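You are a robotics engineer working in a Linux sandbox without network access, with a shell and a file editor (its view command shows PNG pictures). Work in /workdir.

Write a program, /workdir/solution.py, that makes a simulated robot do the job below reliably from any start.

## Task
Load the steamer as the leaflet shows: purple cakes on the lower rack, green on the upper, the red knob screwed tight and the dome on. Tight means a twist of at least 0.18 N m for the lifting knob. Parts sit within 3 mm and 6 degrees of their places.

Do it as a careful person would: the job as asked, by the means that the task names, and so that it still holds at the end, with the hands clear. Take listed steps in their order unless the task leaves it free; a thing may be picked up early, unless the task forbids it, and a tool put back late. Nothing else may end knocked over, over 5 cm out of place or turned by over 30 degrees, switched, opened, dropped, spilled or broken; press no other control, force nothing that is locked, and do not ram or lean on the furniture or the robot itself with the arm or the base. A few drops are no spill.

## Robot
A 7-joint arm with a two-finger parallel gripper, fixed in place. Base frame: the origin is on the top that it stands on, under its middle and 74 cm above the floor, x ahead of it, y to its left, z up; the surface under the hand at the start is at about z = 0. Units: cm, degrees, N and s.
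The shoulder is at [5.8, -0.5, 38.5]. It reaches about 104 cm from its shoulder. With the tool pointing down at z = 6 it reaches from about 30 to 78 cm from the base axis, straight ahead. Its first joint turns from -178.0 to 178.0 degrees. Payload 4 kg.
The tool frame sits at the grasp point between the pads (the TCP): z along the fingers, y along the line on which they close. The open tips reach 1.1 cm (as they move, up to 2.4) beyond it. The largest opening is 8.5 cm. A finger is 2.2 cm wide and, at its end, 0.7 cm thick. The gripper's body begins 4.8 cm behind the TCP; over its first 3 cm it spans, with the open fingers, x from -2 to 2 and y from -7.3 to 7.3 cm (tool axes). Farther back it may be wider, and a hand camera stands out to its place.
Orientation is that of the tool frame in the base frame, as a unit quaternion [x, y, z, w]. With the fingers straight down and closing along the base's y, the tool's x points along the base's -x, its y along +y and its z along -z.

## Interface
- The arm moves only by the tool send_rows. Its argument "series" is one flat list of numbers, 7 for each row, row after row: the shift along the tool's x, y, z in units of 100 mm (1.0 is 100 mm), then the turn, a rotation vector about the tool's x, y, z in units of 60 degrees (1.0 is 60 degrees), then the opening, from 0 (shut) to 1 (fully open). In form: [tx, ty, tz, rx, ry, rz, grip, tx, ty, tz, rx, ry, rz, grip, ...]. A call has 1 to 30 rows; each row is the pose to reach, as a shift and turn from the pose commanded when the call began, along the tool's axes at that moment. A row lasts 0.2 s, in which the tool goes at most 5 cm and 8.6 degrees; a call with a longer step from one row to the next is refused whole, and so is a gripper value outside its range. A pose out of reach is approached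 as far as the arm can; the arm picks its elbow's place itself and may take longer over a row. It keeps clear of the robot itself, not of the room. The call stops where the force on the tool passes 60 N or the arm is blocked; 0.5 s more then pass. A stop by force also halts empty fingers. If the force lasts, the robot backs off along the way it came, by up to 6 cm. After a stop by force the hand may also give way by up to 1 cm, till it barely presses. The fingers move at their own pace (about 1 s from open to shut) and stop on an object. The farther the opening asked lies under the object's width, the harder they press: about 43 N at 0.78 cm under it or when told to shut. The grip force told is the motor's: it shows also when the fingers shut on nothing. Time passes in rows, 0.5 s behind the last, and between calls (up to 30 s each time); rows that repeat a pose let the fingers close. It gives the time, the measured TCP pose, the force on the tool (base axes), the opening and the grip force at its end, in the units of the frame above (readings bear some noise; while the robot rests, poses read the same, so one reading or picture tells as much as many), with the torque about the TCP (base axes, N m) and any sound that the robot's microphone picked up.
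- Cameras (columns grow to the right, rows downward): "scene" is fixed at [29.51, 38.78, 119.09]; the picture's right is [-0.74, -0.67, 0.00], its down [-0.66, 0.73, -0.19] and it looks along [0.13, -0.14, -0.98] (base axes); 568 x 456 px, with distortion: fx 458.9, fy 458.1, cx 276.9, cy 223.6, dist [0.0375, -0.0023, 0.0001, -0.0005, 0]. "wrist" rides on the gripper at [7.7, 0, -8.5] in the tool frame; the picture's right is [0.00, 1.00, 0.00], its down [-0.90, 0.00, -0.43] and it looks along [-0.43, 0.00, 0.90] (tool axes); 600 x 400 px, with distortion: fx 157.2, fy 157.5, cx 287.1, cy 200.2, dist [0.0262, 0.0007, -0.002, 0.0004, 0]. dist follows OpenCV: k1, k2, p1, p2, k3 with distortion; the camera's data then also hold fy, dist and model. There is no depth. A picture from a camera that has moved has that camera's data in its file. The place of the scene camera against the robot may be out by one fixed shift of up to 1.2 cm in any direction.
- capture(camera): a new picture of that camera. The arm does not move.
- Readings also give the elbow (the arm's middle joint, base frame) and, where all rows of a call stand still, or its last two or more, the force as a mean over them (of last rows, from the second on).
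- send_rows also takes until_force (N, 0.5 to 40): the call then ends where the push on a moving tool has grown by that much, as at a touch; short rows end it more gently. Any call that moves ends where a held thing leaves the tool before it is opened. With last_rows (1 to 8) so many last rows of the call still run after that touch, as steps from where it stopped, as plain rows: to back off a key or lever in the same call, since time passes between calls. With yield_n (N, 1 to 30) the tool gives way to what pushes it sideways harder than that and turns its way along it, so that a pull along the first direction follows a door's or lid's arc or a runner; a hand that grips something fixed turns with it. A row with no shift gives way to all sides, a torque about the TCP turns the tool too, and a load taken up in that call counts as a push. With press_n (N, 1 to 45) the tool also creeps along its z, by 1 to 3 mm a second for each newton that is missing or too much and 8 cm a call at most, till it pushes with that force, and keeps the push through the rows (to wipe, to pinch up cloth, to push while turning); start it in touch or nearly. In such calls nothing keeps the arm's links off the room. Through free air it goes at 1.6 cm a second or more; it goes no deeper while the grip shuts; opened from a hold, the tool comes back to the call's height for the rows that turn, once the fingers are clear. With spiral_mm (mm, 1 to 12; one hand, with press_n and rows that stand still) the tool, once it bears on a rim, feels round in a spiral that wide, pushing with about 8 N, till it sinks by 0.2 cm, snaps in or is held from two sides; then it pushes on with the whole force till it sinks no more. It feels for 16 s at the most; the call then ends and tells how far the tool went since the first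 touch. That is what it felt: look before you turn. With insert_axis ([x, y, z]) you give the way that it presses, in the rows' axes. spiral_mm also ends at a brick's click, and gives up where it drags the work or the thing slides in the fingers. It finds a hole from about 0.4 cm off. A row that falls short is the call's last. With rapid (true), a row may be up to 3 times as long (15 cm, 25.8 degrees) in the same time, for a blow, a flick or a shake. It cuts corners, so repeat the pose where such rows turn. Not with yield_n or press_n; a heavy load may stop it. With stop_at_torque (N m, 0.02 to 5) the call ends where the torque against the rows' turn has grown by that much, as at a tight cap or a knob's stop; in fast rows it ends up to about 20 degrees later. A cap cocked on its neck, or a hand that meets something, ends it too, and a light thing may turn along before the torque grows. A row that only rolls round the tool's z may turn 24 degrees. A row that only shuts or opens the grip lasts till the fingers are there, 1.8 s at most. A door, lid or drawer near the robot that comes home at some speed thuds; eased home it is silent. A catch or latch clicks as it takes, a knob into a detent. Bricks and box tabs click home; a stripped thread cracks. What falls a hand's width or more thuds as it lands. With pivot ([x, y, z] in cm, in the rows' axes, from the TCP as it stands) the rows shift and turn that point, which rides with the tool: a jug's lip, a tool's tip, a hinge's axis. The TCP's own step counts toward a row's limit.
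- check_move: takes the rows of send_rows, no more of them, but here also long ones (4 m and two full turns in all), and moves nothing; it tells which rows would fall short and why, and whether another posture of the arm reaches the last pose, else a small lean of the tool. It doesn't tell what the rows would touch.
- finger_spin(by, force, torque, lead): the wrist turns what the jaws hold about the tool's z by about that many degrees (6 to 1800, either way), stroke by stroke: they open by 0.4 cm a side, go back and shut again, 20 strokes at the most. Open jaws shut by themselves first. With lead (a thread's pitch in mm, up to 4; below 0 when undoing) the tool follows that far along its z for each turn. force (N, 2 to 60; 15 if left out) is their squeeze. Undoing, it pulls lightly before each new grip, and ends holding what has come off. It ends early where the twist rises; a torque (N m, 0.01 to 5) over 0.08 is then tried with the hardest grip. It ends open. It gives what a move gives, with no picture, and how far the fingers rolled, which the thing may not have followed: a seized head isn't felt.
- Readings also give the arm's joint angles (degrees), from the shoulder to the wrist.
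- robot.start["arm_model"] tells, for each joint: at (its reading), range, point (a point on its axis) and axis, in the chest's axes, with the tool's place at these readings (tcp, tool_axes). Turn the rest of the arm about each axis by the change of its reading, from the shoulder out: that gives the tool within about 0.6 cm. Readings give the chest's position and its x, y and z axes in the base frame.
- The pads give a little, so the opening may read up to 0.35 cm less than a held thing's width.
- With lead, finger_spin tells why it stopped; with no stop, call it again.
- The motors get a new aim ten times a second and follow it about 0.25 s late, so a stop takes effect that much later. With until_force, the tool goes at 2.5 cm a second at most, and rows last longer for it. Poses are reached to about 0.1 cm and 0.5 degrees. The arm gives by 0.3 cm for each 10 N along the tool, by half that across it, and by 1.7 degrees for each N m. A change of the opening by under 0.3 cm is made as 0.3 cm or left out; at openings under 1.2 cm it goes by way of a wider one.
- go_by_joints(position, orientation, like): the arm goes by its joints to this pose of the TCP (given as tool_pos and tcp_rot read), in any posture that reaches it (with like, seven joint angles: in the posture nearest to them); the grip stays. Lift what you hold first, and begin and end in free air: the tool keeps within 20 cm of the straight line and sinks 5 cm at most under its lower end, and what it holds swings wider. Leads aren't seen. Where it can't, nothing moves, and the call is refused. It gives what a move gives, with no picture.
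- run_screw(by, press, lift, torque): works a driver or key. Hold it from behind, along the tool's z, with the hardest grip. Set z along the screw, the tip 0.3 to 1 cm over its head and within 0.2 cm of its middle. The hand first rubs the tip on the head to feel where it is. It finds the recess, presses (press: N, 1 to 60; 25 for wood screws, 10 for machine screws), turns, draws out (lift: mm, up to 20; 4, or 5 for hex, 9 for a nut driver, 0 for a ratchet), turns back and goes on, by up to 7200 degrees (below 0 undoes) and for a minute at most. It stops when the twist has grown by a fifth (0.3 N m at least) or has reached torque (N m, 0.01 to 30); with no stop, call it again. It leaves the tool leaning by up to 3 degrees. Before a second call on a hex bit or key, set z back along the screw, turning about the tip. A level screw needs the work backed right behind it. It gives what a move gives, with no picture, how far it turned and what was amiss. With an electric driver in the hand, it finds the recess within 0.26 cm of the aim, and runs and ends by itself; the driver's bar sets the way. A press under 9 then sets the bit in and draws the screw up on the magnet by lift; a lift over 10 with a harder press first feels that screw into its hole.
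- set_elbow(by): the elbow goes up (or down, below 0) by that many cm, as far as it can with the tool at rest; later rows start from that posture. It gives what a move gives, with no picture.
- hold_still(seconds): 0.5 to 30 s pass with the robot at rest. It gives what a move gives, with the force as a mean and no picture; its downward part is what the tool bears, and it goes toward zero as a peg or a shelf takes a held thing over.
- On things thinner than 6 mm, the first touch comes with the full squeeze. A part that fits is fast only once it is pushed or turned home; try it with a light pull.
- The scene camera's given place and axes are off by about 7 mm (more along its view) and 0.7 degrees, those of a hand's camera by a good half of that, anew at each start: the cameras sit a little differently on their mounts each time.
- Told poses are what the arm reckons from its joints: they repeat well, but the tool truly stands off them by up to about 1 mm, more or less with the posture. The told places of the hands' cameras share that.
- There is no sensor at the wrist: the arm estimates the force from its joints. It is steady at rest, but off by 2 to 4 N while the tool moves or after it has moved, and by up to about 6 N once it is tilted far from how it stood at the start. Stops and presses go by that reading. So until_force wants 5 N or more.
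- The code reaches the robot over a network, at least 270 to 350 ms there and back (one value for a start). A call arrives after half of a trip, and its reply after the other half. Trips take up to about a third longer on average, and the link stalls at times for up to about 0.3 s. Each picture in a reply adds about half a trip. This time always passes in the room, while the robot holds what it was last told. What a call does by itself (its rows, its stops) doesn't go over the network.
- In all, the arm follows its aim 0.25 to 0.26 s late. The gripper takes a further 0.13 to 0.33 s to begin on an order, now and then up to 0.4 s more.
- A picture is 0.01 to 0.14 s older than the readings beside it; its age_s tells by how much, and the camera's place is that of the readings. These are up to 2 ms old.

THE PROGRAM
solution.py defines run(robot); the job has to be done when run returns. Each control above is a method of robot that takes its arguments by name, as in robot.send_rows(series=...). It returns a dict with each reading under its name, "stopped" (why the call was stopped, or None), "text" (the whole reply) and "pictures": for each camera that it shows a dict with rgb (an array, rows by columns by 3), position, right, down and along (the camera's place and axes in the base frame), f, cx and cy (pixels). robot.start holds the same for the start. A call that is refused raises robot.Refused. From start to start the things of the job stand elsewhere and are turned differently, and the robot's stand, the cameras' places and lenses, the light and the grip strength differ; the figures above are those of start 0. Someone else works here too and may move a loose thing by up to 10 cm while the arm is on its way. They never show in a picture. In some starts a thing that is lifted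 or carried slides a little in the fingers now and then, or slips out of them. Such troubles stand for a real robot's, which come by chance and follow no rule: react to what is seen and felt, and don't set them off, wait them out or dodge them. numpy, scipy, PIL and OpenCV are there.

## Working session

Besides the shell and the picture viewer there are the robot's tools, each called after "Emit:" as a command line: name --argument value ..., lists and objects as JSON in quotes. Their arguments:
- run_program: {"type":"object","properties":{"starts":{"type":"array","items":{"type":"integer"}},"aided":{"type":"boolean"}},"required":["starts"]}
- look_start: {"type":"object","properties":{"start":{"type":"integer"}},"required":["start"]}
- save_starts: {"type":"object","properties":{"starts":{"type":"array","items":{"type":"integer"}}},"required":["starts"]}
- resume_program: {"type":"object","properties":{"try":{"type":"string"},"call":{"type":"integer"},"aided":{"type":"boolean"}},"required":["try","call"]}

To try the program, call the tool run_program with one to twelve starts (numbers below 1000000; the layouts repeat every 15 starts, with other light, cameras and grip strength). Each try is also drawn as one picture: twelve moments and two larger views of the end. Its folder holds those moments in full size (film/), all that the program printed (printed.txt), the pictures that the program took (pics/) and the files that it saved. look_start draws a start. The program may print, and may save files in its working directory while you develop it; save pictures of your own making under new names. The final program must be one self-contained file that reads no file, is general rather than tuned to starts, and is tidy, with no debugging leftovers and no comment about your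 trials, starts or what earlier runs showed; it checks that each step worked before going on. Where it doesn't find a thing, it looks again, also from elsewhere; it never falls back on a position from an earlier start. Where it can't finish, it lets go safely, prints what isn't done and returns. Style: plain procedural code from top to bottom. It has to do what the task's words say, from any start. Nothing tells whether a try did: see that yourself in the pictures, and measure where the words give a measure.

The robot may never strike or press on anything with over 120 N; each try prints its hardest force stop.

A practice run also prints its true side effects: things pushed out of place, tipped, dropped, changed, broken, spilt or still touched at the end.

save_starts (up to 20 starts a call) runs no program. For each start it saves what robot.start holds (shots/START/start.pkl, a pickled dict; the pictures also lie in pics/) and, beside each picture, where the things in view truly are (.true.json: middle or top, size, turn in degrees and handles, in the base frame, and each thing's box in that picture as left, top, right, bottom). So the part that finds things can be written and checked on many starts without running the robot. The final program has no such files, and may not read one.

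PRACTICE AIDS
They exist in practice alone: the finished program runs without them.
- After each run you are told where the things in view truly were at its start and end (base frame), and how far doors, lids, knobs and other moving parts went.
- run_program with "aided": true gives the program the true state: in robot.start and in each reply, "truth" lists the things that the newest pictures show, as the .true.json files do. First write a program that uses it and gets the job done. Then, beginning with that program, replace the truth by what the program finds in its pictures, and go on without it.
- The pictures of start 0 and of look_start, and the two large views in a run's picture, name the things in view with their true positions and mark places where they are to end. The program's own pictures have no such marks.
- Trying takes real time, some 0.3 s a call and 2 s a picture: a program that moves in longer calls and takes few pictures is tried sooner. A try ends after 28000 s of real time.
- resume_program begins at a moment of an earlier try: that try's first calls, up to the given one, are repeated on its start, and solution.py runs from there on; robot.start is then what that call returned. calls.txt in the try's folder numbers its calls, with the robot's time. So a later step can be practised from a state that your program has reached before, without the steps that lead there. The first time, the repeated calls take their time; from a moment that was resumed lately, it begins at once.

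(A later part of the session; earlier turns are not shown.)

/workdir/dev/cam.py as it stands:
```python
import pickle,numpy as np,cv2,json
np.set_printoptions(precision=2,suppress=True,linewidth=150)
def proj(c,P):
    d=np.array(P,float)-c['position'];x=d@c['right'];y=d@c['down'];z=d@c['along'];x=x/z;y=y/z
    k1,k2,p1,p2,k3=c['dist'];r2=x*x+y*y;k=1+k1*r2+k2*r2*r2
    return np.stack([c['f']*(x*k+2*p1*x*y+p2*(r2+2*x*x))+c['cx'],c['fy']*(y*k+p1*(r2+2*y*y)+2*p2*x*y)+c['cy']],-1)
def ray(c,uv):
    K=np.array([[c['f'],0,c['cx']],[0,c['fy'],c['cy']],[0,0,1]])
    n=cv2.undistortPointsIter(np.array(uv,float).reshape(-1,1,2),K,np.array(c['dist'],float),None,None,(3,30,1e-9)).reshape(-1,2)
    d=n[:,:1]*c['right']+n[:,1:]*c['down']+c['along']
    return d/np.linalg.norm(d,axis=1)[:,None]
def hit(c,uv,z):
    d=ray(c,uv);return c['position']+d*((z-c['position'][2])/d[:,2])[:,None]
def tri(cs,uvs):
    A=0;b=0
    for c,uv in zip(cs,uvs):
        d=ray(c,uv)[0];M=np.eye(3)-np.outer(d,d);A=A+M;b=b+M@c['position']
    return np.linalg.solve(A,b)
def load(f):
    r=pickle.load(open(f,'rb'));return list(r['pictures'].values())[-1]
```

View /workdir/dev/b.png

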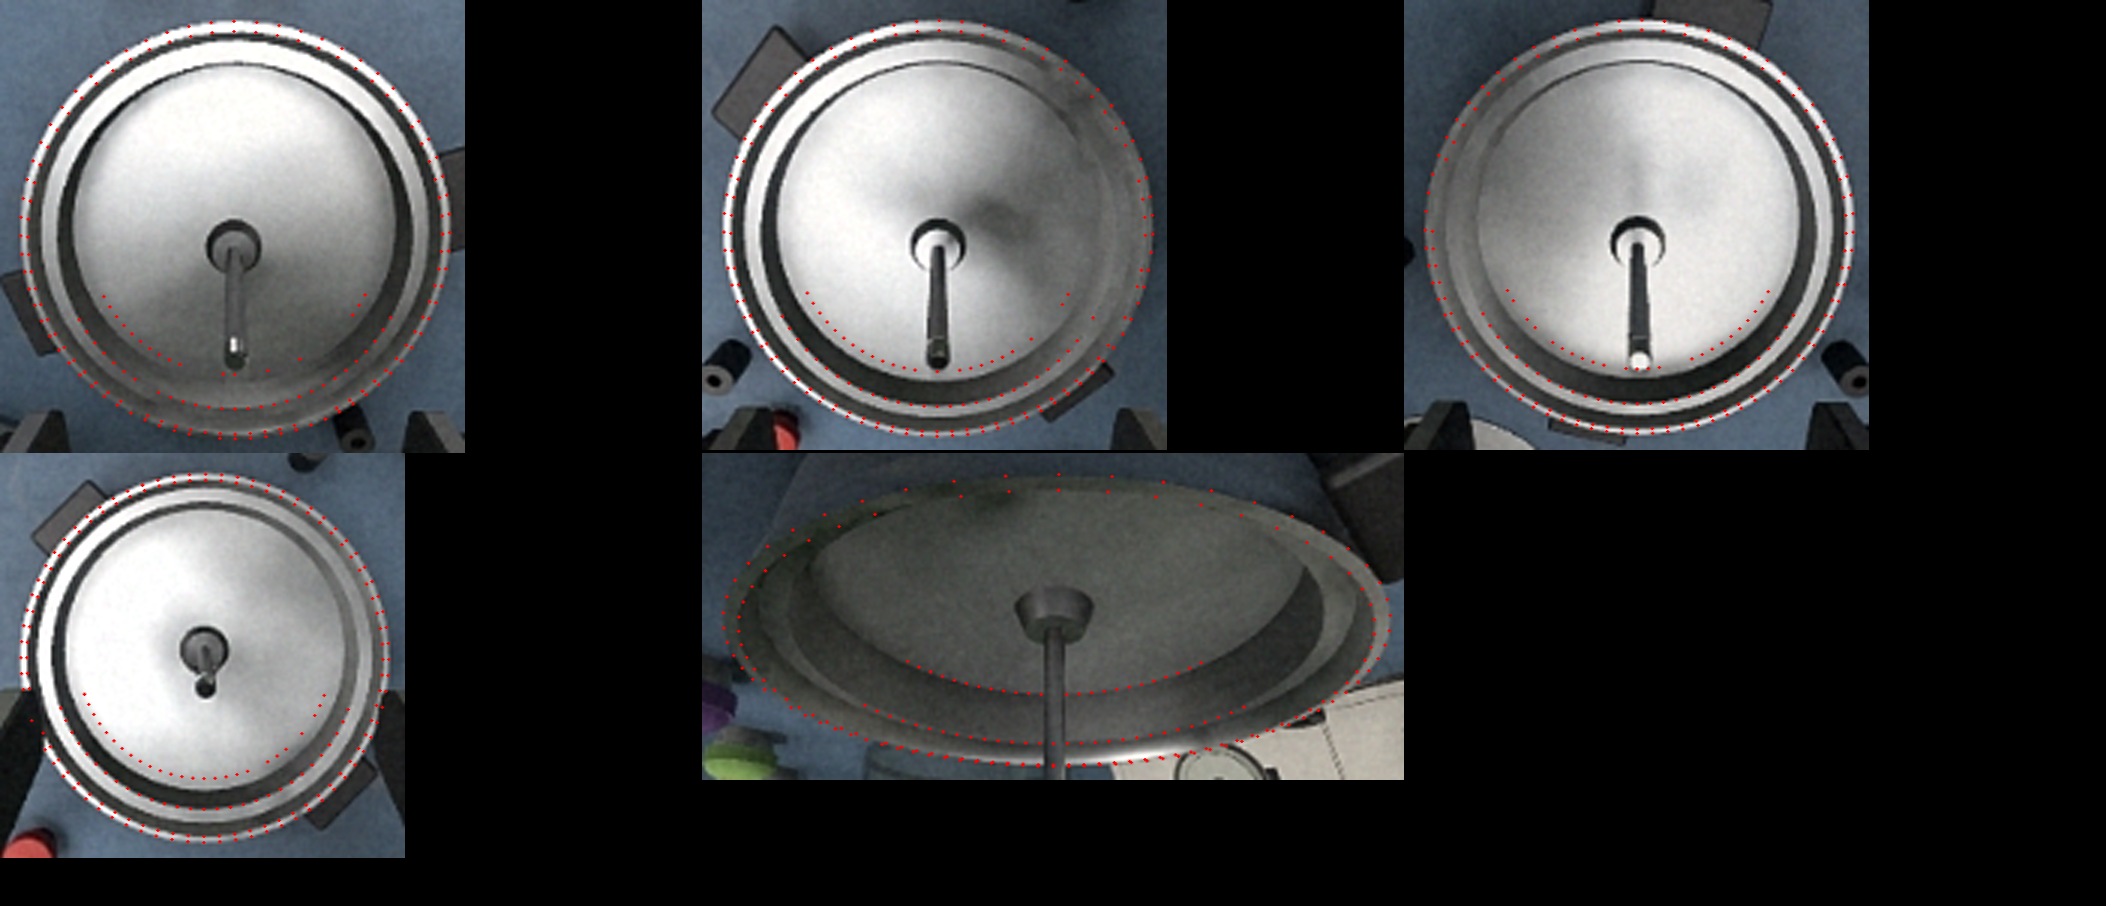

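```bash
cd /workdir; cat > dev/col.py <<'E'
import sys;sys.path.insert(0,'dev')
from cam import *
np.set_printoptions(precision=2,suppress=True,linewidth=200)
ims=[]
for cam in ['scene','wrist']:
  for i in range(15):
    s=pickle.load(open(f'shots/{i}/start.pkl','rb'));c=s['pictures'][cam]
    im=cv2.GaussianBlur(c['rgb'].astype(np.float32),(0,0),1.0)
    L=np.log(im+8);a=L[...,0]-L[...,1];b=L[...,2]-L[...,1];l=L.mean(2)
    ok=l>np.log(45);br=(b-a)
    sel=ok&(br>np.percentile(br[ok],70))
    ref=np.array([np.median(a[sel]),np.median(b[sel])])
    T=json.load(open(f'shots/{i}/pics/000_{cam}.true.json'))['things'];out={}
    for t in T:
        if 'box' not in t: continue
        n=t['name'].split()[0];P=np.array(t['centre']);
        if n in('purple','green'): P=P+[1.2,0,1]
        if n=='steaming': P=P+[2.5,0,-1]
        x,y=(np.array(t['box'][:2])+t['box'][2:])/2+(proj(c,P)-proj(c,t['centre']))
        x,y=int(x),int(y)
        if 0<=x<a.shape[1] and 0<=y<a.shape[0]: out.setdefault(n,[]).append([a[y,x]-ref[0],b[y,x]-ref[1],l[y,x]-np.median(l[sel])])
    print(cam,i,ref,' '.join(f'{k[:6]}{np.median(v,0)}' for k,v in sorted(out.items()) if k not in('glass','steamer')))
    if i in (0,1,8,9,13):
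        H=np.histogram2d((b-ref[1])[ok],(a-ref[0])[ok],bins=100,range=[[-1,.6],[-.4,1.2]])[0]
        h=cv2.resize(cv2.applyColorMap((np.log1p(H)*28).clip(0,255).astype(np.uint8),cv2.COLORMAP_JET),(320,320),interpolation=0)
        cv2.line(h,(80,0),(80,320),(255,255,255));cv2.line(h,(0,200),(320,200),(255,255,255))
        d=np.hypot(a-ref[0],b-ref[1]);m=cv2.resize(cv2.applyColorMap((d*600).clip(0,255).astype(np.uint8),cv2.COLORMAP_JET),(320,240))
        ims.append(np.vstack([h,m]))
cv2.imwrite('dev/a.png',np.vstack([np.hstack(ims[:5]),np.hstack(ims[5:])]))
E
python3 dev/col.py
```

```text
scene 0 [-0.08  0.1 ] green[-0.02 -0.68  0.21] liftin[ 0.87 -0.17  0.2 ] purple[0.44 0.16 0.05] spacer[ 0.16 -0.12 -0.71] steami[ 0.16 -0.15  0.6 ]
scene 1 [-0.18  0.1 ] green[-0.03 -0.67  0.18] liftin[ 0.84 -0.18  0.06] purple[ 0.45  0.28 -0.11] spacer[ 0.14 -0.13 -0.45] steami[ 0.16 -0.14  0.56]
scene 2 [-0.2  0.1] green[ 0.01 -0.69  0.29] liftin[ 1.19 -0.26 -0.2 ] purple[0.46 0.25 0.09] spacer[ 0.18 -0.14 -0.39] steami[ 0.17 -0.15  0.5 ]
scene 3 [-0.16  0.1 ] green[-0.02 -0.67  0.14] liftin[ 1.15 -0.22 -0.12] purple[0.46 0.25 0.05] spacer[ 0.17 -0.13 -0.48] steami[ 0.16 -0.14  0.64]
scene 4 [-0.16  0.12] green[-0.01 -0.67  0.22] liftin[ 0.65 -0.17  0.32] purple[ 0.45  0.27 -0.07] spacer[ 0.17 -0.12 -0.49] steami[ 0.16 -0.14  0.53]
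scene 5 [-0.12  0.06] green[-0.04 -0.68  0.28] liftin[ 0.96 -0.21  0.11] purple[0.46 0.28 0.03] spacer[ 0.19 -0.15 -0.47] steami[ 0.14 -0.11  0.68]
scene 6 [-0.11  0.09] green[-0.02 -0.67  0.23] purple[ 0.46  0.31 -0.06] spacer[ 0.17 -0.14 -0.51] steami[ 0.14 -0.12  0.63]
scene 7 [-0.11  0.09] green[-0.02 -0.65  0.14] liftin[ 1.03 -0.2  -0.43] purple[ 0.44  0.27 -0.09] spacer[ 0.14 -0.1  -1.03] steami[ 0.08 -0.07  0.29]
scene 8 [-0.07  0.03] green[ 0.01 -0.67  0.17] liftin[ 1.04 -0.22 -0.03] purple[0.44 0.17 0.01] spacer[ 0.16 -0.11 -0.49] steami[ 0.12 -0.12  0.58]
scene 9 [-0.16  0.12] green[-0.01 -0.67  0.19] liftin[ 0.87 -0.19  0.21] purple[0.46 0.3  0.08] spacer[ 0.17 -0.13 -0.31] steami[ 0.15 -0.14  0.66]
scene 10 [-0.12  0.06] green[-0.02 -0.66  0.13] liftin[ 1.2  -0.25 -0.66] purple[ 0.48  0.32 -0.1 ] spacer[ 0.13 -0.09 -1.22] steami[ 0.17 -0.17  0.11]
scene 11 [-0.22  0.17] green[-0.03 -0.67  0.01] liftin[ 1.06 -0.22 -0.02] purple[ 0.47  0.32 -0.27] spacer[ 0.1  -0.04 -1.24] steami[ 0.14 -0.14  0.07]
scene 12 [-0.15  0.11] green[-0.01 -0.69  0.19] liftin[ 1.24 -0.27 -0.21] purple[ 0.46  0.28 -0.08] spacer[ 0.16 -0.13 -0.55] steami[ 0.16 -0.16  0.55]
scene 13 [-0.21  0.16] green[-0.01 -0.67  0.25] liftin[ 1.11 -0.26 -0.62] purple[ 0.44  0.26 -0.19] spacer[ 0.15 -0.13 -0.75] steami[ 0.19 -0.16  0.53]
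scene 14 [-0.17  0.12] green[-0.02 -0.69  0.26] liftin[ 0.79 -0.18  0.31] purple[ 0.46  0.29 -0.05] spacer[ 0.17 -0.12 -0.85] steami[ 0.16 -0.14  0.63]
wrist 0 [-0.18  0.14] green[-0.01 -0.66  0.13] liftin[ 0.92 -0.19  0.02] purple[ 0.47  0.31 -0.12] spacer[ 0.17 -0.14 -0.73] steami[ 0.18 -0.16  0.2 ]
wrist 1 [-0.17  0.09] green[-0.   -0.61  0.33] liftin[ 1.13 -0.25 -0.14] purple[0.47 0.27 0.03] spacer[ 0.15 -0.14 -0.42] steami[ 0.15 -0.18  0.13]
wrist 2 [-0.17  0.1 ] green[-0.02 -0.6   0.22] liftin[ 0.86 -0.19  0.03] purple[0.47 0.31 0.02] spacer[ 0.08 -0.03 -1.29] steami[ 0.17 -0.15  0.37]
wrist 3 [-0.18  0.13] green[-0.01 -0.62  0.14] liftin[ 0.9  -0.19  0.07] purple[0.49 0.29 0.03] spacer[ 0.19 -0.14 -0.37] steami[ 0.17 -0.16  0.21]
wrist 4 [-0.2   0.12] green[-0.01 -0.6   0.2 ] purple[ 0.47  0.32 -0.11] spacer[ 0.09 -0.06 -1.22] steami[ 0.17 -0.15  0.21]
wrist 5 [-0.16  0.09] green[ 0.05 -0.65  0.25] liftin[ 0.67 -0.19  0.28] purple[ 0.48  0.25 -0.34] spacer[ 0.2  -0.14 -0.72] steami[ 0.16 -0.16  0.32]
wrist 6 [-0.16  0.12] green[-0.01 -0.65  0.26] purple[ 0.34  0.3  -0.17] spacer[ 0.18 -0.14 -0.58] steami[ 0.15 -0.14  0.24]
wrist 7 [-0.12  0.09] green[ 0.05 -0.68  0.32] liftin[ 0.94 -0.22 -0.23] purple[0.49 0.31 0.04] spacer[ 0.19 -0.14 -0.8 ] steami[ 0.16 -0.14  0.44]
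wrist 8 [-0.14  0.04] green[-0.01 -0.66  0.21] liftin[ 0.87 -0.19  0.16] purple[ 0.46  0.29 -0.06] spacer[ 0.11 -0.08 -0.9 ] steami[ 0.13 -0.1   0.41]
wrist 9 [-0.18  0.15] green[-0.   -0.62  0.16] liftin[ 0.98 -0.21  0.04] purple[0.45 0.26 0.05] spacer[ 0.13 -0.08 -0.84] steami[ 0.16 -0.16  0.08]
wrist 10 [-0.11  0.04] green[ 0.03 -0.58  0.27] purple[ 0.38  0.25 -0.05] spacer[ 0.15 -0.12 -0.87] steami[ 0.13 -0.12  0.13]
wrist 11 [-0.14  0.12] green[ 0.1  -0.67  0.24] liftin[ 1.05 -0.23 -0.03] purple[ 0.48  0.3  -0.31] spacer[ 0.18 -0.14 -0.36] steami[ 0.15 -0.16  0.22]
wrist 12 [-0.18  0.12] green[-0.   -0.63  0.19] liftin[ 0.72 -0.18  0.15] purple[ 0.45  0.28 -0.25] spacer[ 0.18 -0.12 -0.6 ] steami[ 0.18 -0.15  0.31]
wrist 13 [-0.18  0.13] green[ 0.02 -0.66  0.24] liftin[ 1.24 -0.27 -0.62] purple[ 0.47  0.25 -0.14] spacer[ 0.16 -0.11 -0.69] steami[ 0.16 -0.17  0.04]
wrist 14 [-0.14  0.11] green[ 0.05 -0.65  0.41] liftin[ 0.68 -0.18  0.38] purple[0.47 0.26 0.03] spacer[ 0.15 -0.1  -0.77] steami[ 0.15 -0.15  0.32]
```

View /workdir/dev/a.png

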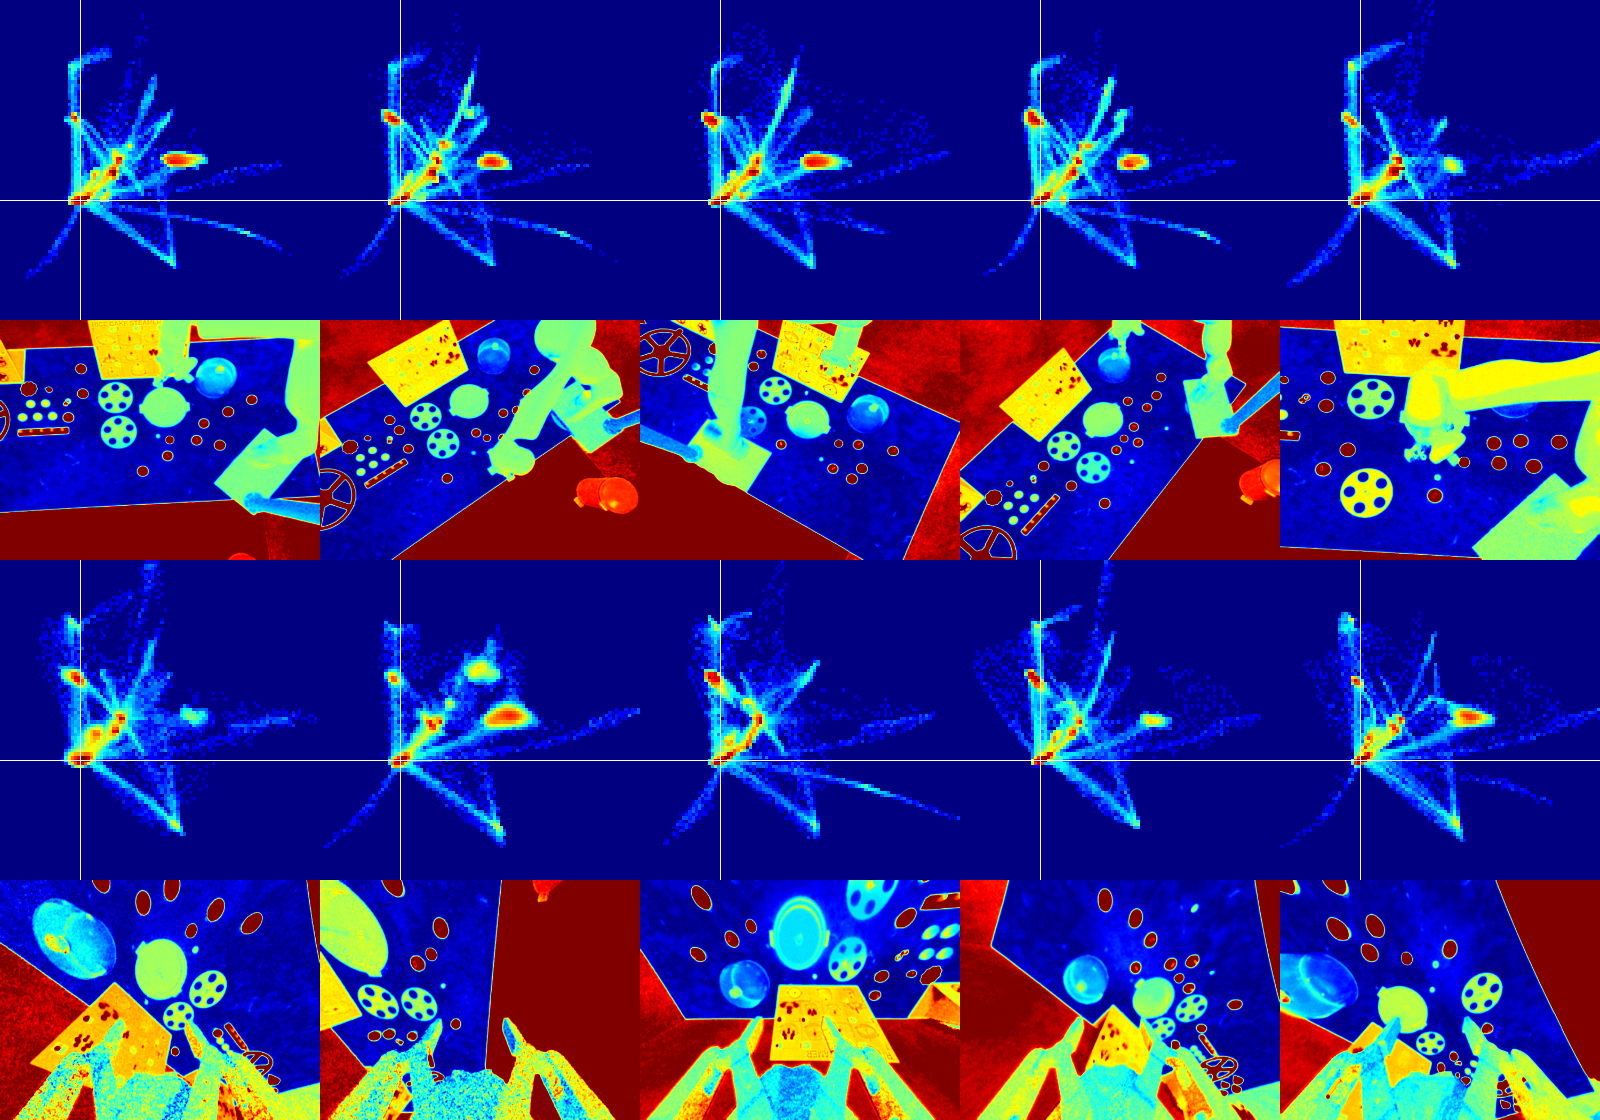

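```bash
cd /workdir; ls; ls dev runs; cat dev/lib1.py; cat dev/fit.py
```

```text
dev
pics
runs
shots
solution.py
start0
dev:
a.png
b.png
c1.py
c2.py
c3.py
cam.py
col.py
fit.py
hand.py
k.py
lay.py
leaf.py
lib0.py
lib1.py
m0.npy
m_scene_0.png
m_scene_12.png
m_scene_6.png
m_wrist_0.png
m_wrist_12.png
m_wrist_6.png
mont.py
plate.py
up.py

runs:
002_start10
003_start0
004_start0
005_start10
006_start0
import numpy as np, cv2, pickle, time
from scipy.spatial.transform import Rotation as Rot
np.set_printoptions(precision=2,suppress=True,linewidth=150)
S={}
def pose(r=None):
    r=r or S['r']
    return np.array(r['tool_pos'],float), Rot.from_quat(r['tcp_rot']).as_matrix()
def ori(face,lean=0):
    return Rot.from_euler('ZY',[face,-lean],degrees=True).as_matrix()@np.diag([1.,-1,-1])
def init(robot):
    S['robot']=robot; S['g']=1.0; S['r']=robot.start
def show(tag=''):
    r=S['r']; print(tag,'t',r['clock'],r['tool_pos'],r['joint angles'],'F',r['contact_force'],'T',r['torque'],'gap',r['finger_gap'],r['grip_force'],r['stopped'],[ (k,v) for k,v in r.items() if k not in ('stopped','text','clock','tool_pos','tcp_rot','contact_force','torque','finger_gap','grip_force','joint angles','elbow',"joints allow a turn about the tool's z of",'chest position','chest axes','truth','pictures','arm_model')])
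def move(p,R=None,g=None,v=4.5,w=8.0,**kw):
    p=np.array(p,float); p0,R0=pose(); R=R0 if R is None else R; g=S['g'] if g is None else g
    while True:
        p0,R0=pose()
        d=R0.T@(p-p0); rv=Rot.from_matrix(R0.T@R).as_rotvec(degrees=True)
        n=max(1,int(np.ceil(max(np.linalg.norm(d)/v,np.linalg.norm(rv)/w))))
        m=min(n,30); rows=[]
        for k in range(1,m+1): rows+=list(d*k/n/10)+list(rv*k/n/60)+[g]
        r=S['robot'].send_rows(series=[float(x) for x in rows],**kw)
        S['g']=g; S['r']=r
        if r['stopped'] or m==n or 'out of reach' in r['text']: break
    return r
def goto(p,R=None,**kw):
    move(p,R,**kw); 
    p1,R1=pose()
    if np.linalg.norm(p1-p)>0.05 and not S['r']['stopped']: move(p,R)
    return S['r']
def grip(g,n=1):
    S['g']=g; S['r']=S['robot'].send_rows(series=[0,0,0,0,0,0,float(g)]*n); return S['r']
def snap(name,cam='wrist'):
    r=S['robot'].capture(camera=cam)
    r['reading']={k:v for k,v in S['r'].items() if k!='pictures'}
    pickle.dump(r,open(name+'.pkl','wb'))
    cv2.imwrite(name+'.png',r['pictures'][cam]['rgb'][:,:,::-1])
    return r
import pickle,numpy as np,cv2
from scipy.spatial.transform import Rotation as Rot
from scipy.optimize import least_squares
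np.set_printoptions(precision=3,suppress=True,linewidth=150)
def view(f):
    r=pickle.load(open(f,'rb'));c=list(r['pictures'].values())[-1]
    v=dict(c);v['A0']=Rot.from_matrix(np.c_[c['right'],c['down'],c['along']]).as_matrix();v['p0']=np.array(c['position'])
    v['img']=cv2.GaussianBlur(c['rgb'].astype(np.float32),(0,0),0.6);v['reading']=r.get('reading');v['truth']=r.get('truth')
    return mount(v,np.zeros(6))
def mount(v,m):
    v['p']=v['p0']+v['A0']@m[:3];v['A']=v['A0']@Rot.from_rotvec(m[3:],degrees=True).as_matrix();return v
def proj(v,P):
    d=(P-v['p'])@v['A'];x=d[...,0]/d[...,2];y=d[...,1]/d[...,2]
    k1,k2,p1,p2,k3=v['dist'];r2=x*x+y*y;k=1+k1*r2+k2*r2*r2
    return np.stack([v['f']*(x*k+2*p1*x*y+p2*(r2+2*x*x))+v['cx'],v['fy']*(y*k+p1*(r2+2*y*y)+2*p2*x*y)+v['cy']],-1)
def ray(v,uv):
    K=np.array([[v['f'],0,v['cx']],[0,v['fy'],v['cy']],[0,0,1]])
    n=cv2.undistortPointsIter(np.array(uv,float).reshape(-1,1,2),K,np.array(v['dist'],float),None,None,(3,30,1e-9)).reshape(-1,2)
    d=np.c_[n,np.ones(len(n))]@v['A'].T
    return d/np.linalg.norm(d,axis=1)[:,None]
def circle(c,r,n=60):
    a=np.arange(n)*2*np.pi/n;return np.array(c)+r*np.c_[np.cos(a),np.sin(a),0*a]
def edges(v,uv,nrm,reach):
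    s=np.arange(-reach-1,reach+1.01,0.5)
    q=(uv[:,None]+s[None,:,None]*nrm[:,None]).astype(np.float32)
    pr=cv2.remap(v['img'],q[...,0],q[...,1],cv2.INTER_CUBIC,borderMode=cv2.BORDER_REPLICATE)
    g=np.linalg.norm(pr[:,2:]-pr[:,:-2],axis=2);s=s[1:-1]
    pk=(g[:,1:-1]>=g[:,:-2])&(g[:,1:-1]>g[:,2:])
    k=np.argmax(pk*g[:,1:-1]*np.exp(-.5*(s[1:-1]/reach)**2),1)+1;i=np.arange(len(k))
    a,b,c=g[i,k-1],g[i,k],g[i,k+1]
    off=s[k]+0.25*(a-c)/np.minimum(a-2*b+c,-1e-6)
    return off,np.where(pk[i,k-1],b,0)
def normals(v,C):
    uv=proj(v,C);t=np.roll(uv,-1,0)-np.roll(uv,1,0);t/=np.linalg.norm(t,axis=1)[:,None];n=np.c_[t[:,1],-t[:,0]]
    if ((uv-uv.mean(0))*n).sum()<0:n=-n
    return uv,n
def draw(v,Cs,sc=4,pad=20,col=(0,0,255)):
    U=[proj(v,C) for C in Cs];A=np.vstack(U)
    x0,y0=np.maximum(A.min(0)-pad,0).astype(int);x1,y1=(A.max(0)+pad).astype(int)
    im=cv2.resize(v['rgb'][y0:y1,x0:x1,::-1],None,fx=sc,fy=sc,interpolation=cv2.INTER_CUBIC)
    for u in A: cv2.circle(im,tuple(np.round(((u-[x0,y0]+.5)*sc-.5)*8).astype(int)),8,col,-1,cv2.LINE_AA,3)
    return im
def sheet(ims,cols,f):
    H=max(i.shape[0] for i in ims);W=max(i.shape[1] for i in ims)
    M=np.zeros((-(-len(ims)//cols)*H,cols*W,3),np.uint8)
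    for k,im in enumerate(ims): M[k//cols*H:k//cols*H+im.shape[0],k%cols*W:k%cols*W+im.shape[1]]=im
    cv2.imwrite(f,M)
def rack(x,y,yaw,R=8.3,P=5.5,r=2.0,z=0.15):
    return [circle([x,y,z],R,120)]+[circle([x+P*np.cos(a),y+P*np.sin(a),z],r,30) for a in np.radians(yaw+90+72*np.arange(5))]
def calib(V,c,yaw):
    x=np.r_[np.zeros(6),c,yaw,8.36,5.6,2.05,0]
    for reach in (8,6,4,3,2,2):
        obs=[]
        for v in V:
            mount(v,x[:6]);o=[]
            for j,C in enumerate(rack(*x[6:12])):
                uv,n=normals(v,C);off,w=edges(v,uv,n,reach)
                o.append((uv+off[:,None]*n,n*(1 if j==0 else -1),(w>8)*((uv[:,1]<228)|(abs(uv[:,0]-287)<55))))
            obs.append([np.concatenate(a) for a in zip(*o)])
        def res(x,split=False):
            C=np.vstack(rack(*x[6:12]))
            r=[(((proj(mount(v,x[:6]),C)-q)*n).sum(1)+x[12])*w for v,(q,n,w) in zip(V,obs)]
            return r if split else np.concatenate(r)
        x=least_squares(res,x,loss='cauchy',f_scale=reach/5).x
    print(x,np.array([np.median(abs(r[r!=0])) for r in res(x,1)]))
    return x[:6]
def hull(v,P,step=1.5):
    uv=proj(v,P);h=cv2.convexHull(uv.astype(np.float32),returnPoints=False)[:,0];Q=[];I=[]
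    for a,b in zip(h,np.roll(h,-1)):
        n=max(1,int(np.linalg.norm(uv[a]-uv[b])/step))
        for k in range(n): I.append((a,b,(k+.5)/n))
    I=np.array(I);a,b,t=I[:,0].astype(int),I[:,1].astype(int),I[:,2:]
    d=uv[b]-uv[a];n=np.c_[d[:,1],-d[:,0]]/np.linalg.norm(d,axis=1)[:,None]
    return a,b,t,n
def side(v,c,w,z0,z1,sc):
    d=np.r_[c,0]-v['p'];e=np.array([-d[1],d[0],0]);e/=np.linalg.norm(e)
    Z,A=np.meshgrid(np.arange(z1,z0,-1/sc),np.arange(-w,w,1/sc),indexing='ij')
    uv=proj(v,np.r_[c,0]+A[...,None]*e+Z[...,None]*np.array([0,0,1])).astype(np.float32)
    im=cv2.remap(v['rgb'],uv[...,0],uv[...,1],cv2.INTER_CUBIC)[:,:,::-1]
    im=(255*(im/255.)**0.55).astype(np.uint8).copy()
    for a in range(int(-w),int(w)+1): cv2.line(im,(int((a+w)*sc),0),(int((a+w)*sc),9999),(0,255,255),1)
    for z in range(int(z0),int(z1)+1): cv2.line(im,(0,int((z1-z)*sc)),(9999,int((z1-z)*sc)),(0,255,255),1);cv2.putText(im,str(z),(0,int((z1-z)*sc)-2),0,.5,(0,0,255))
    return im
```

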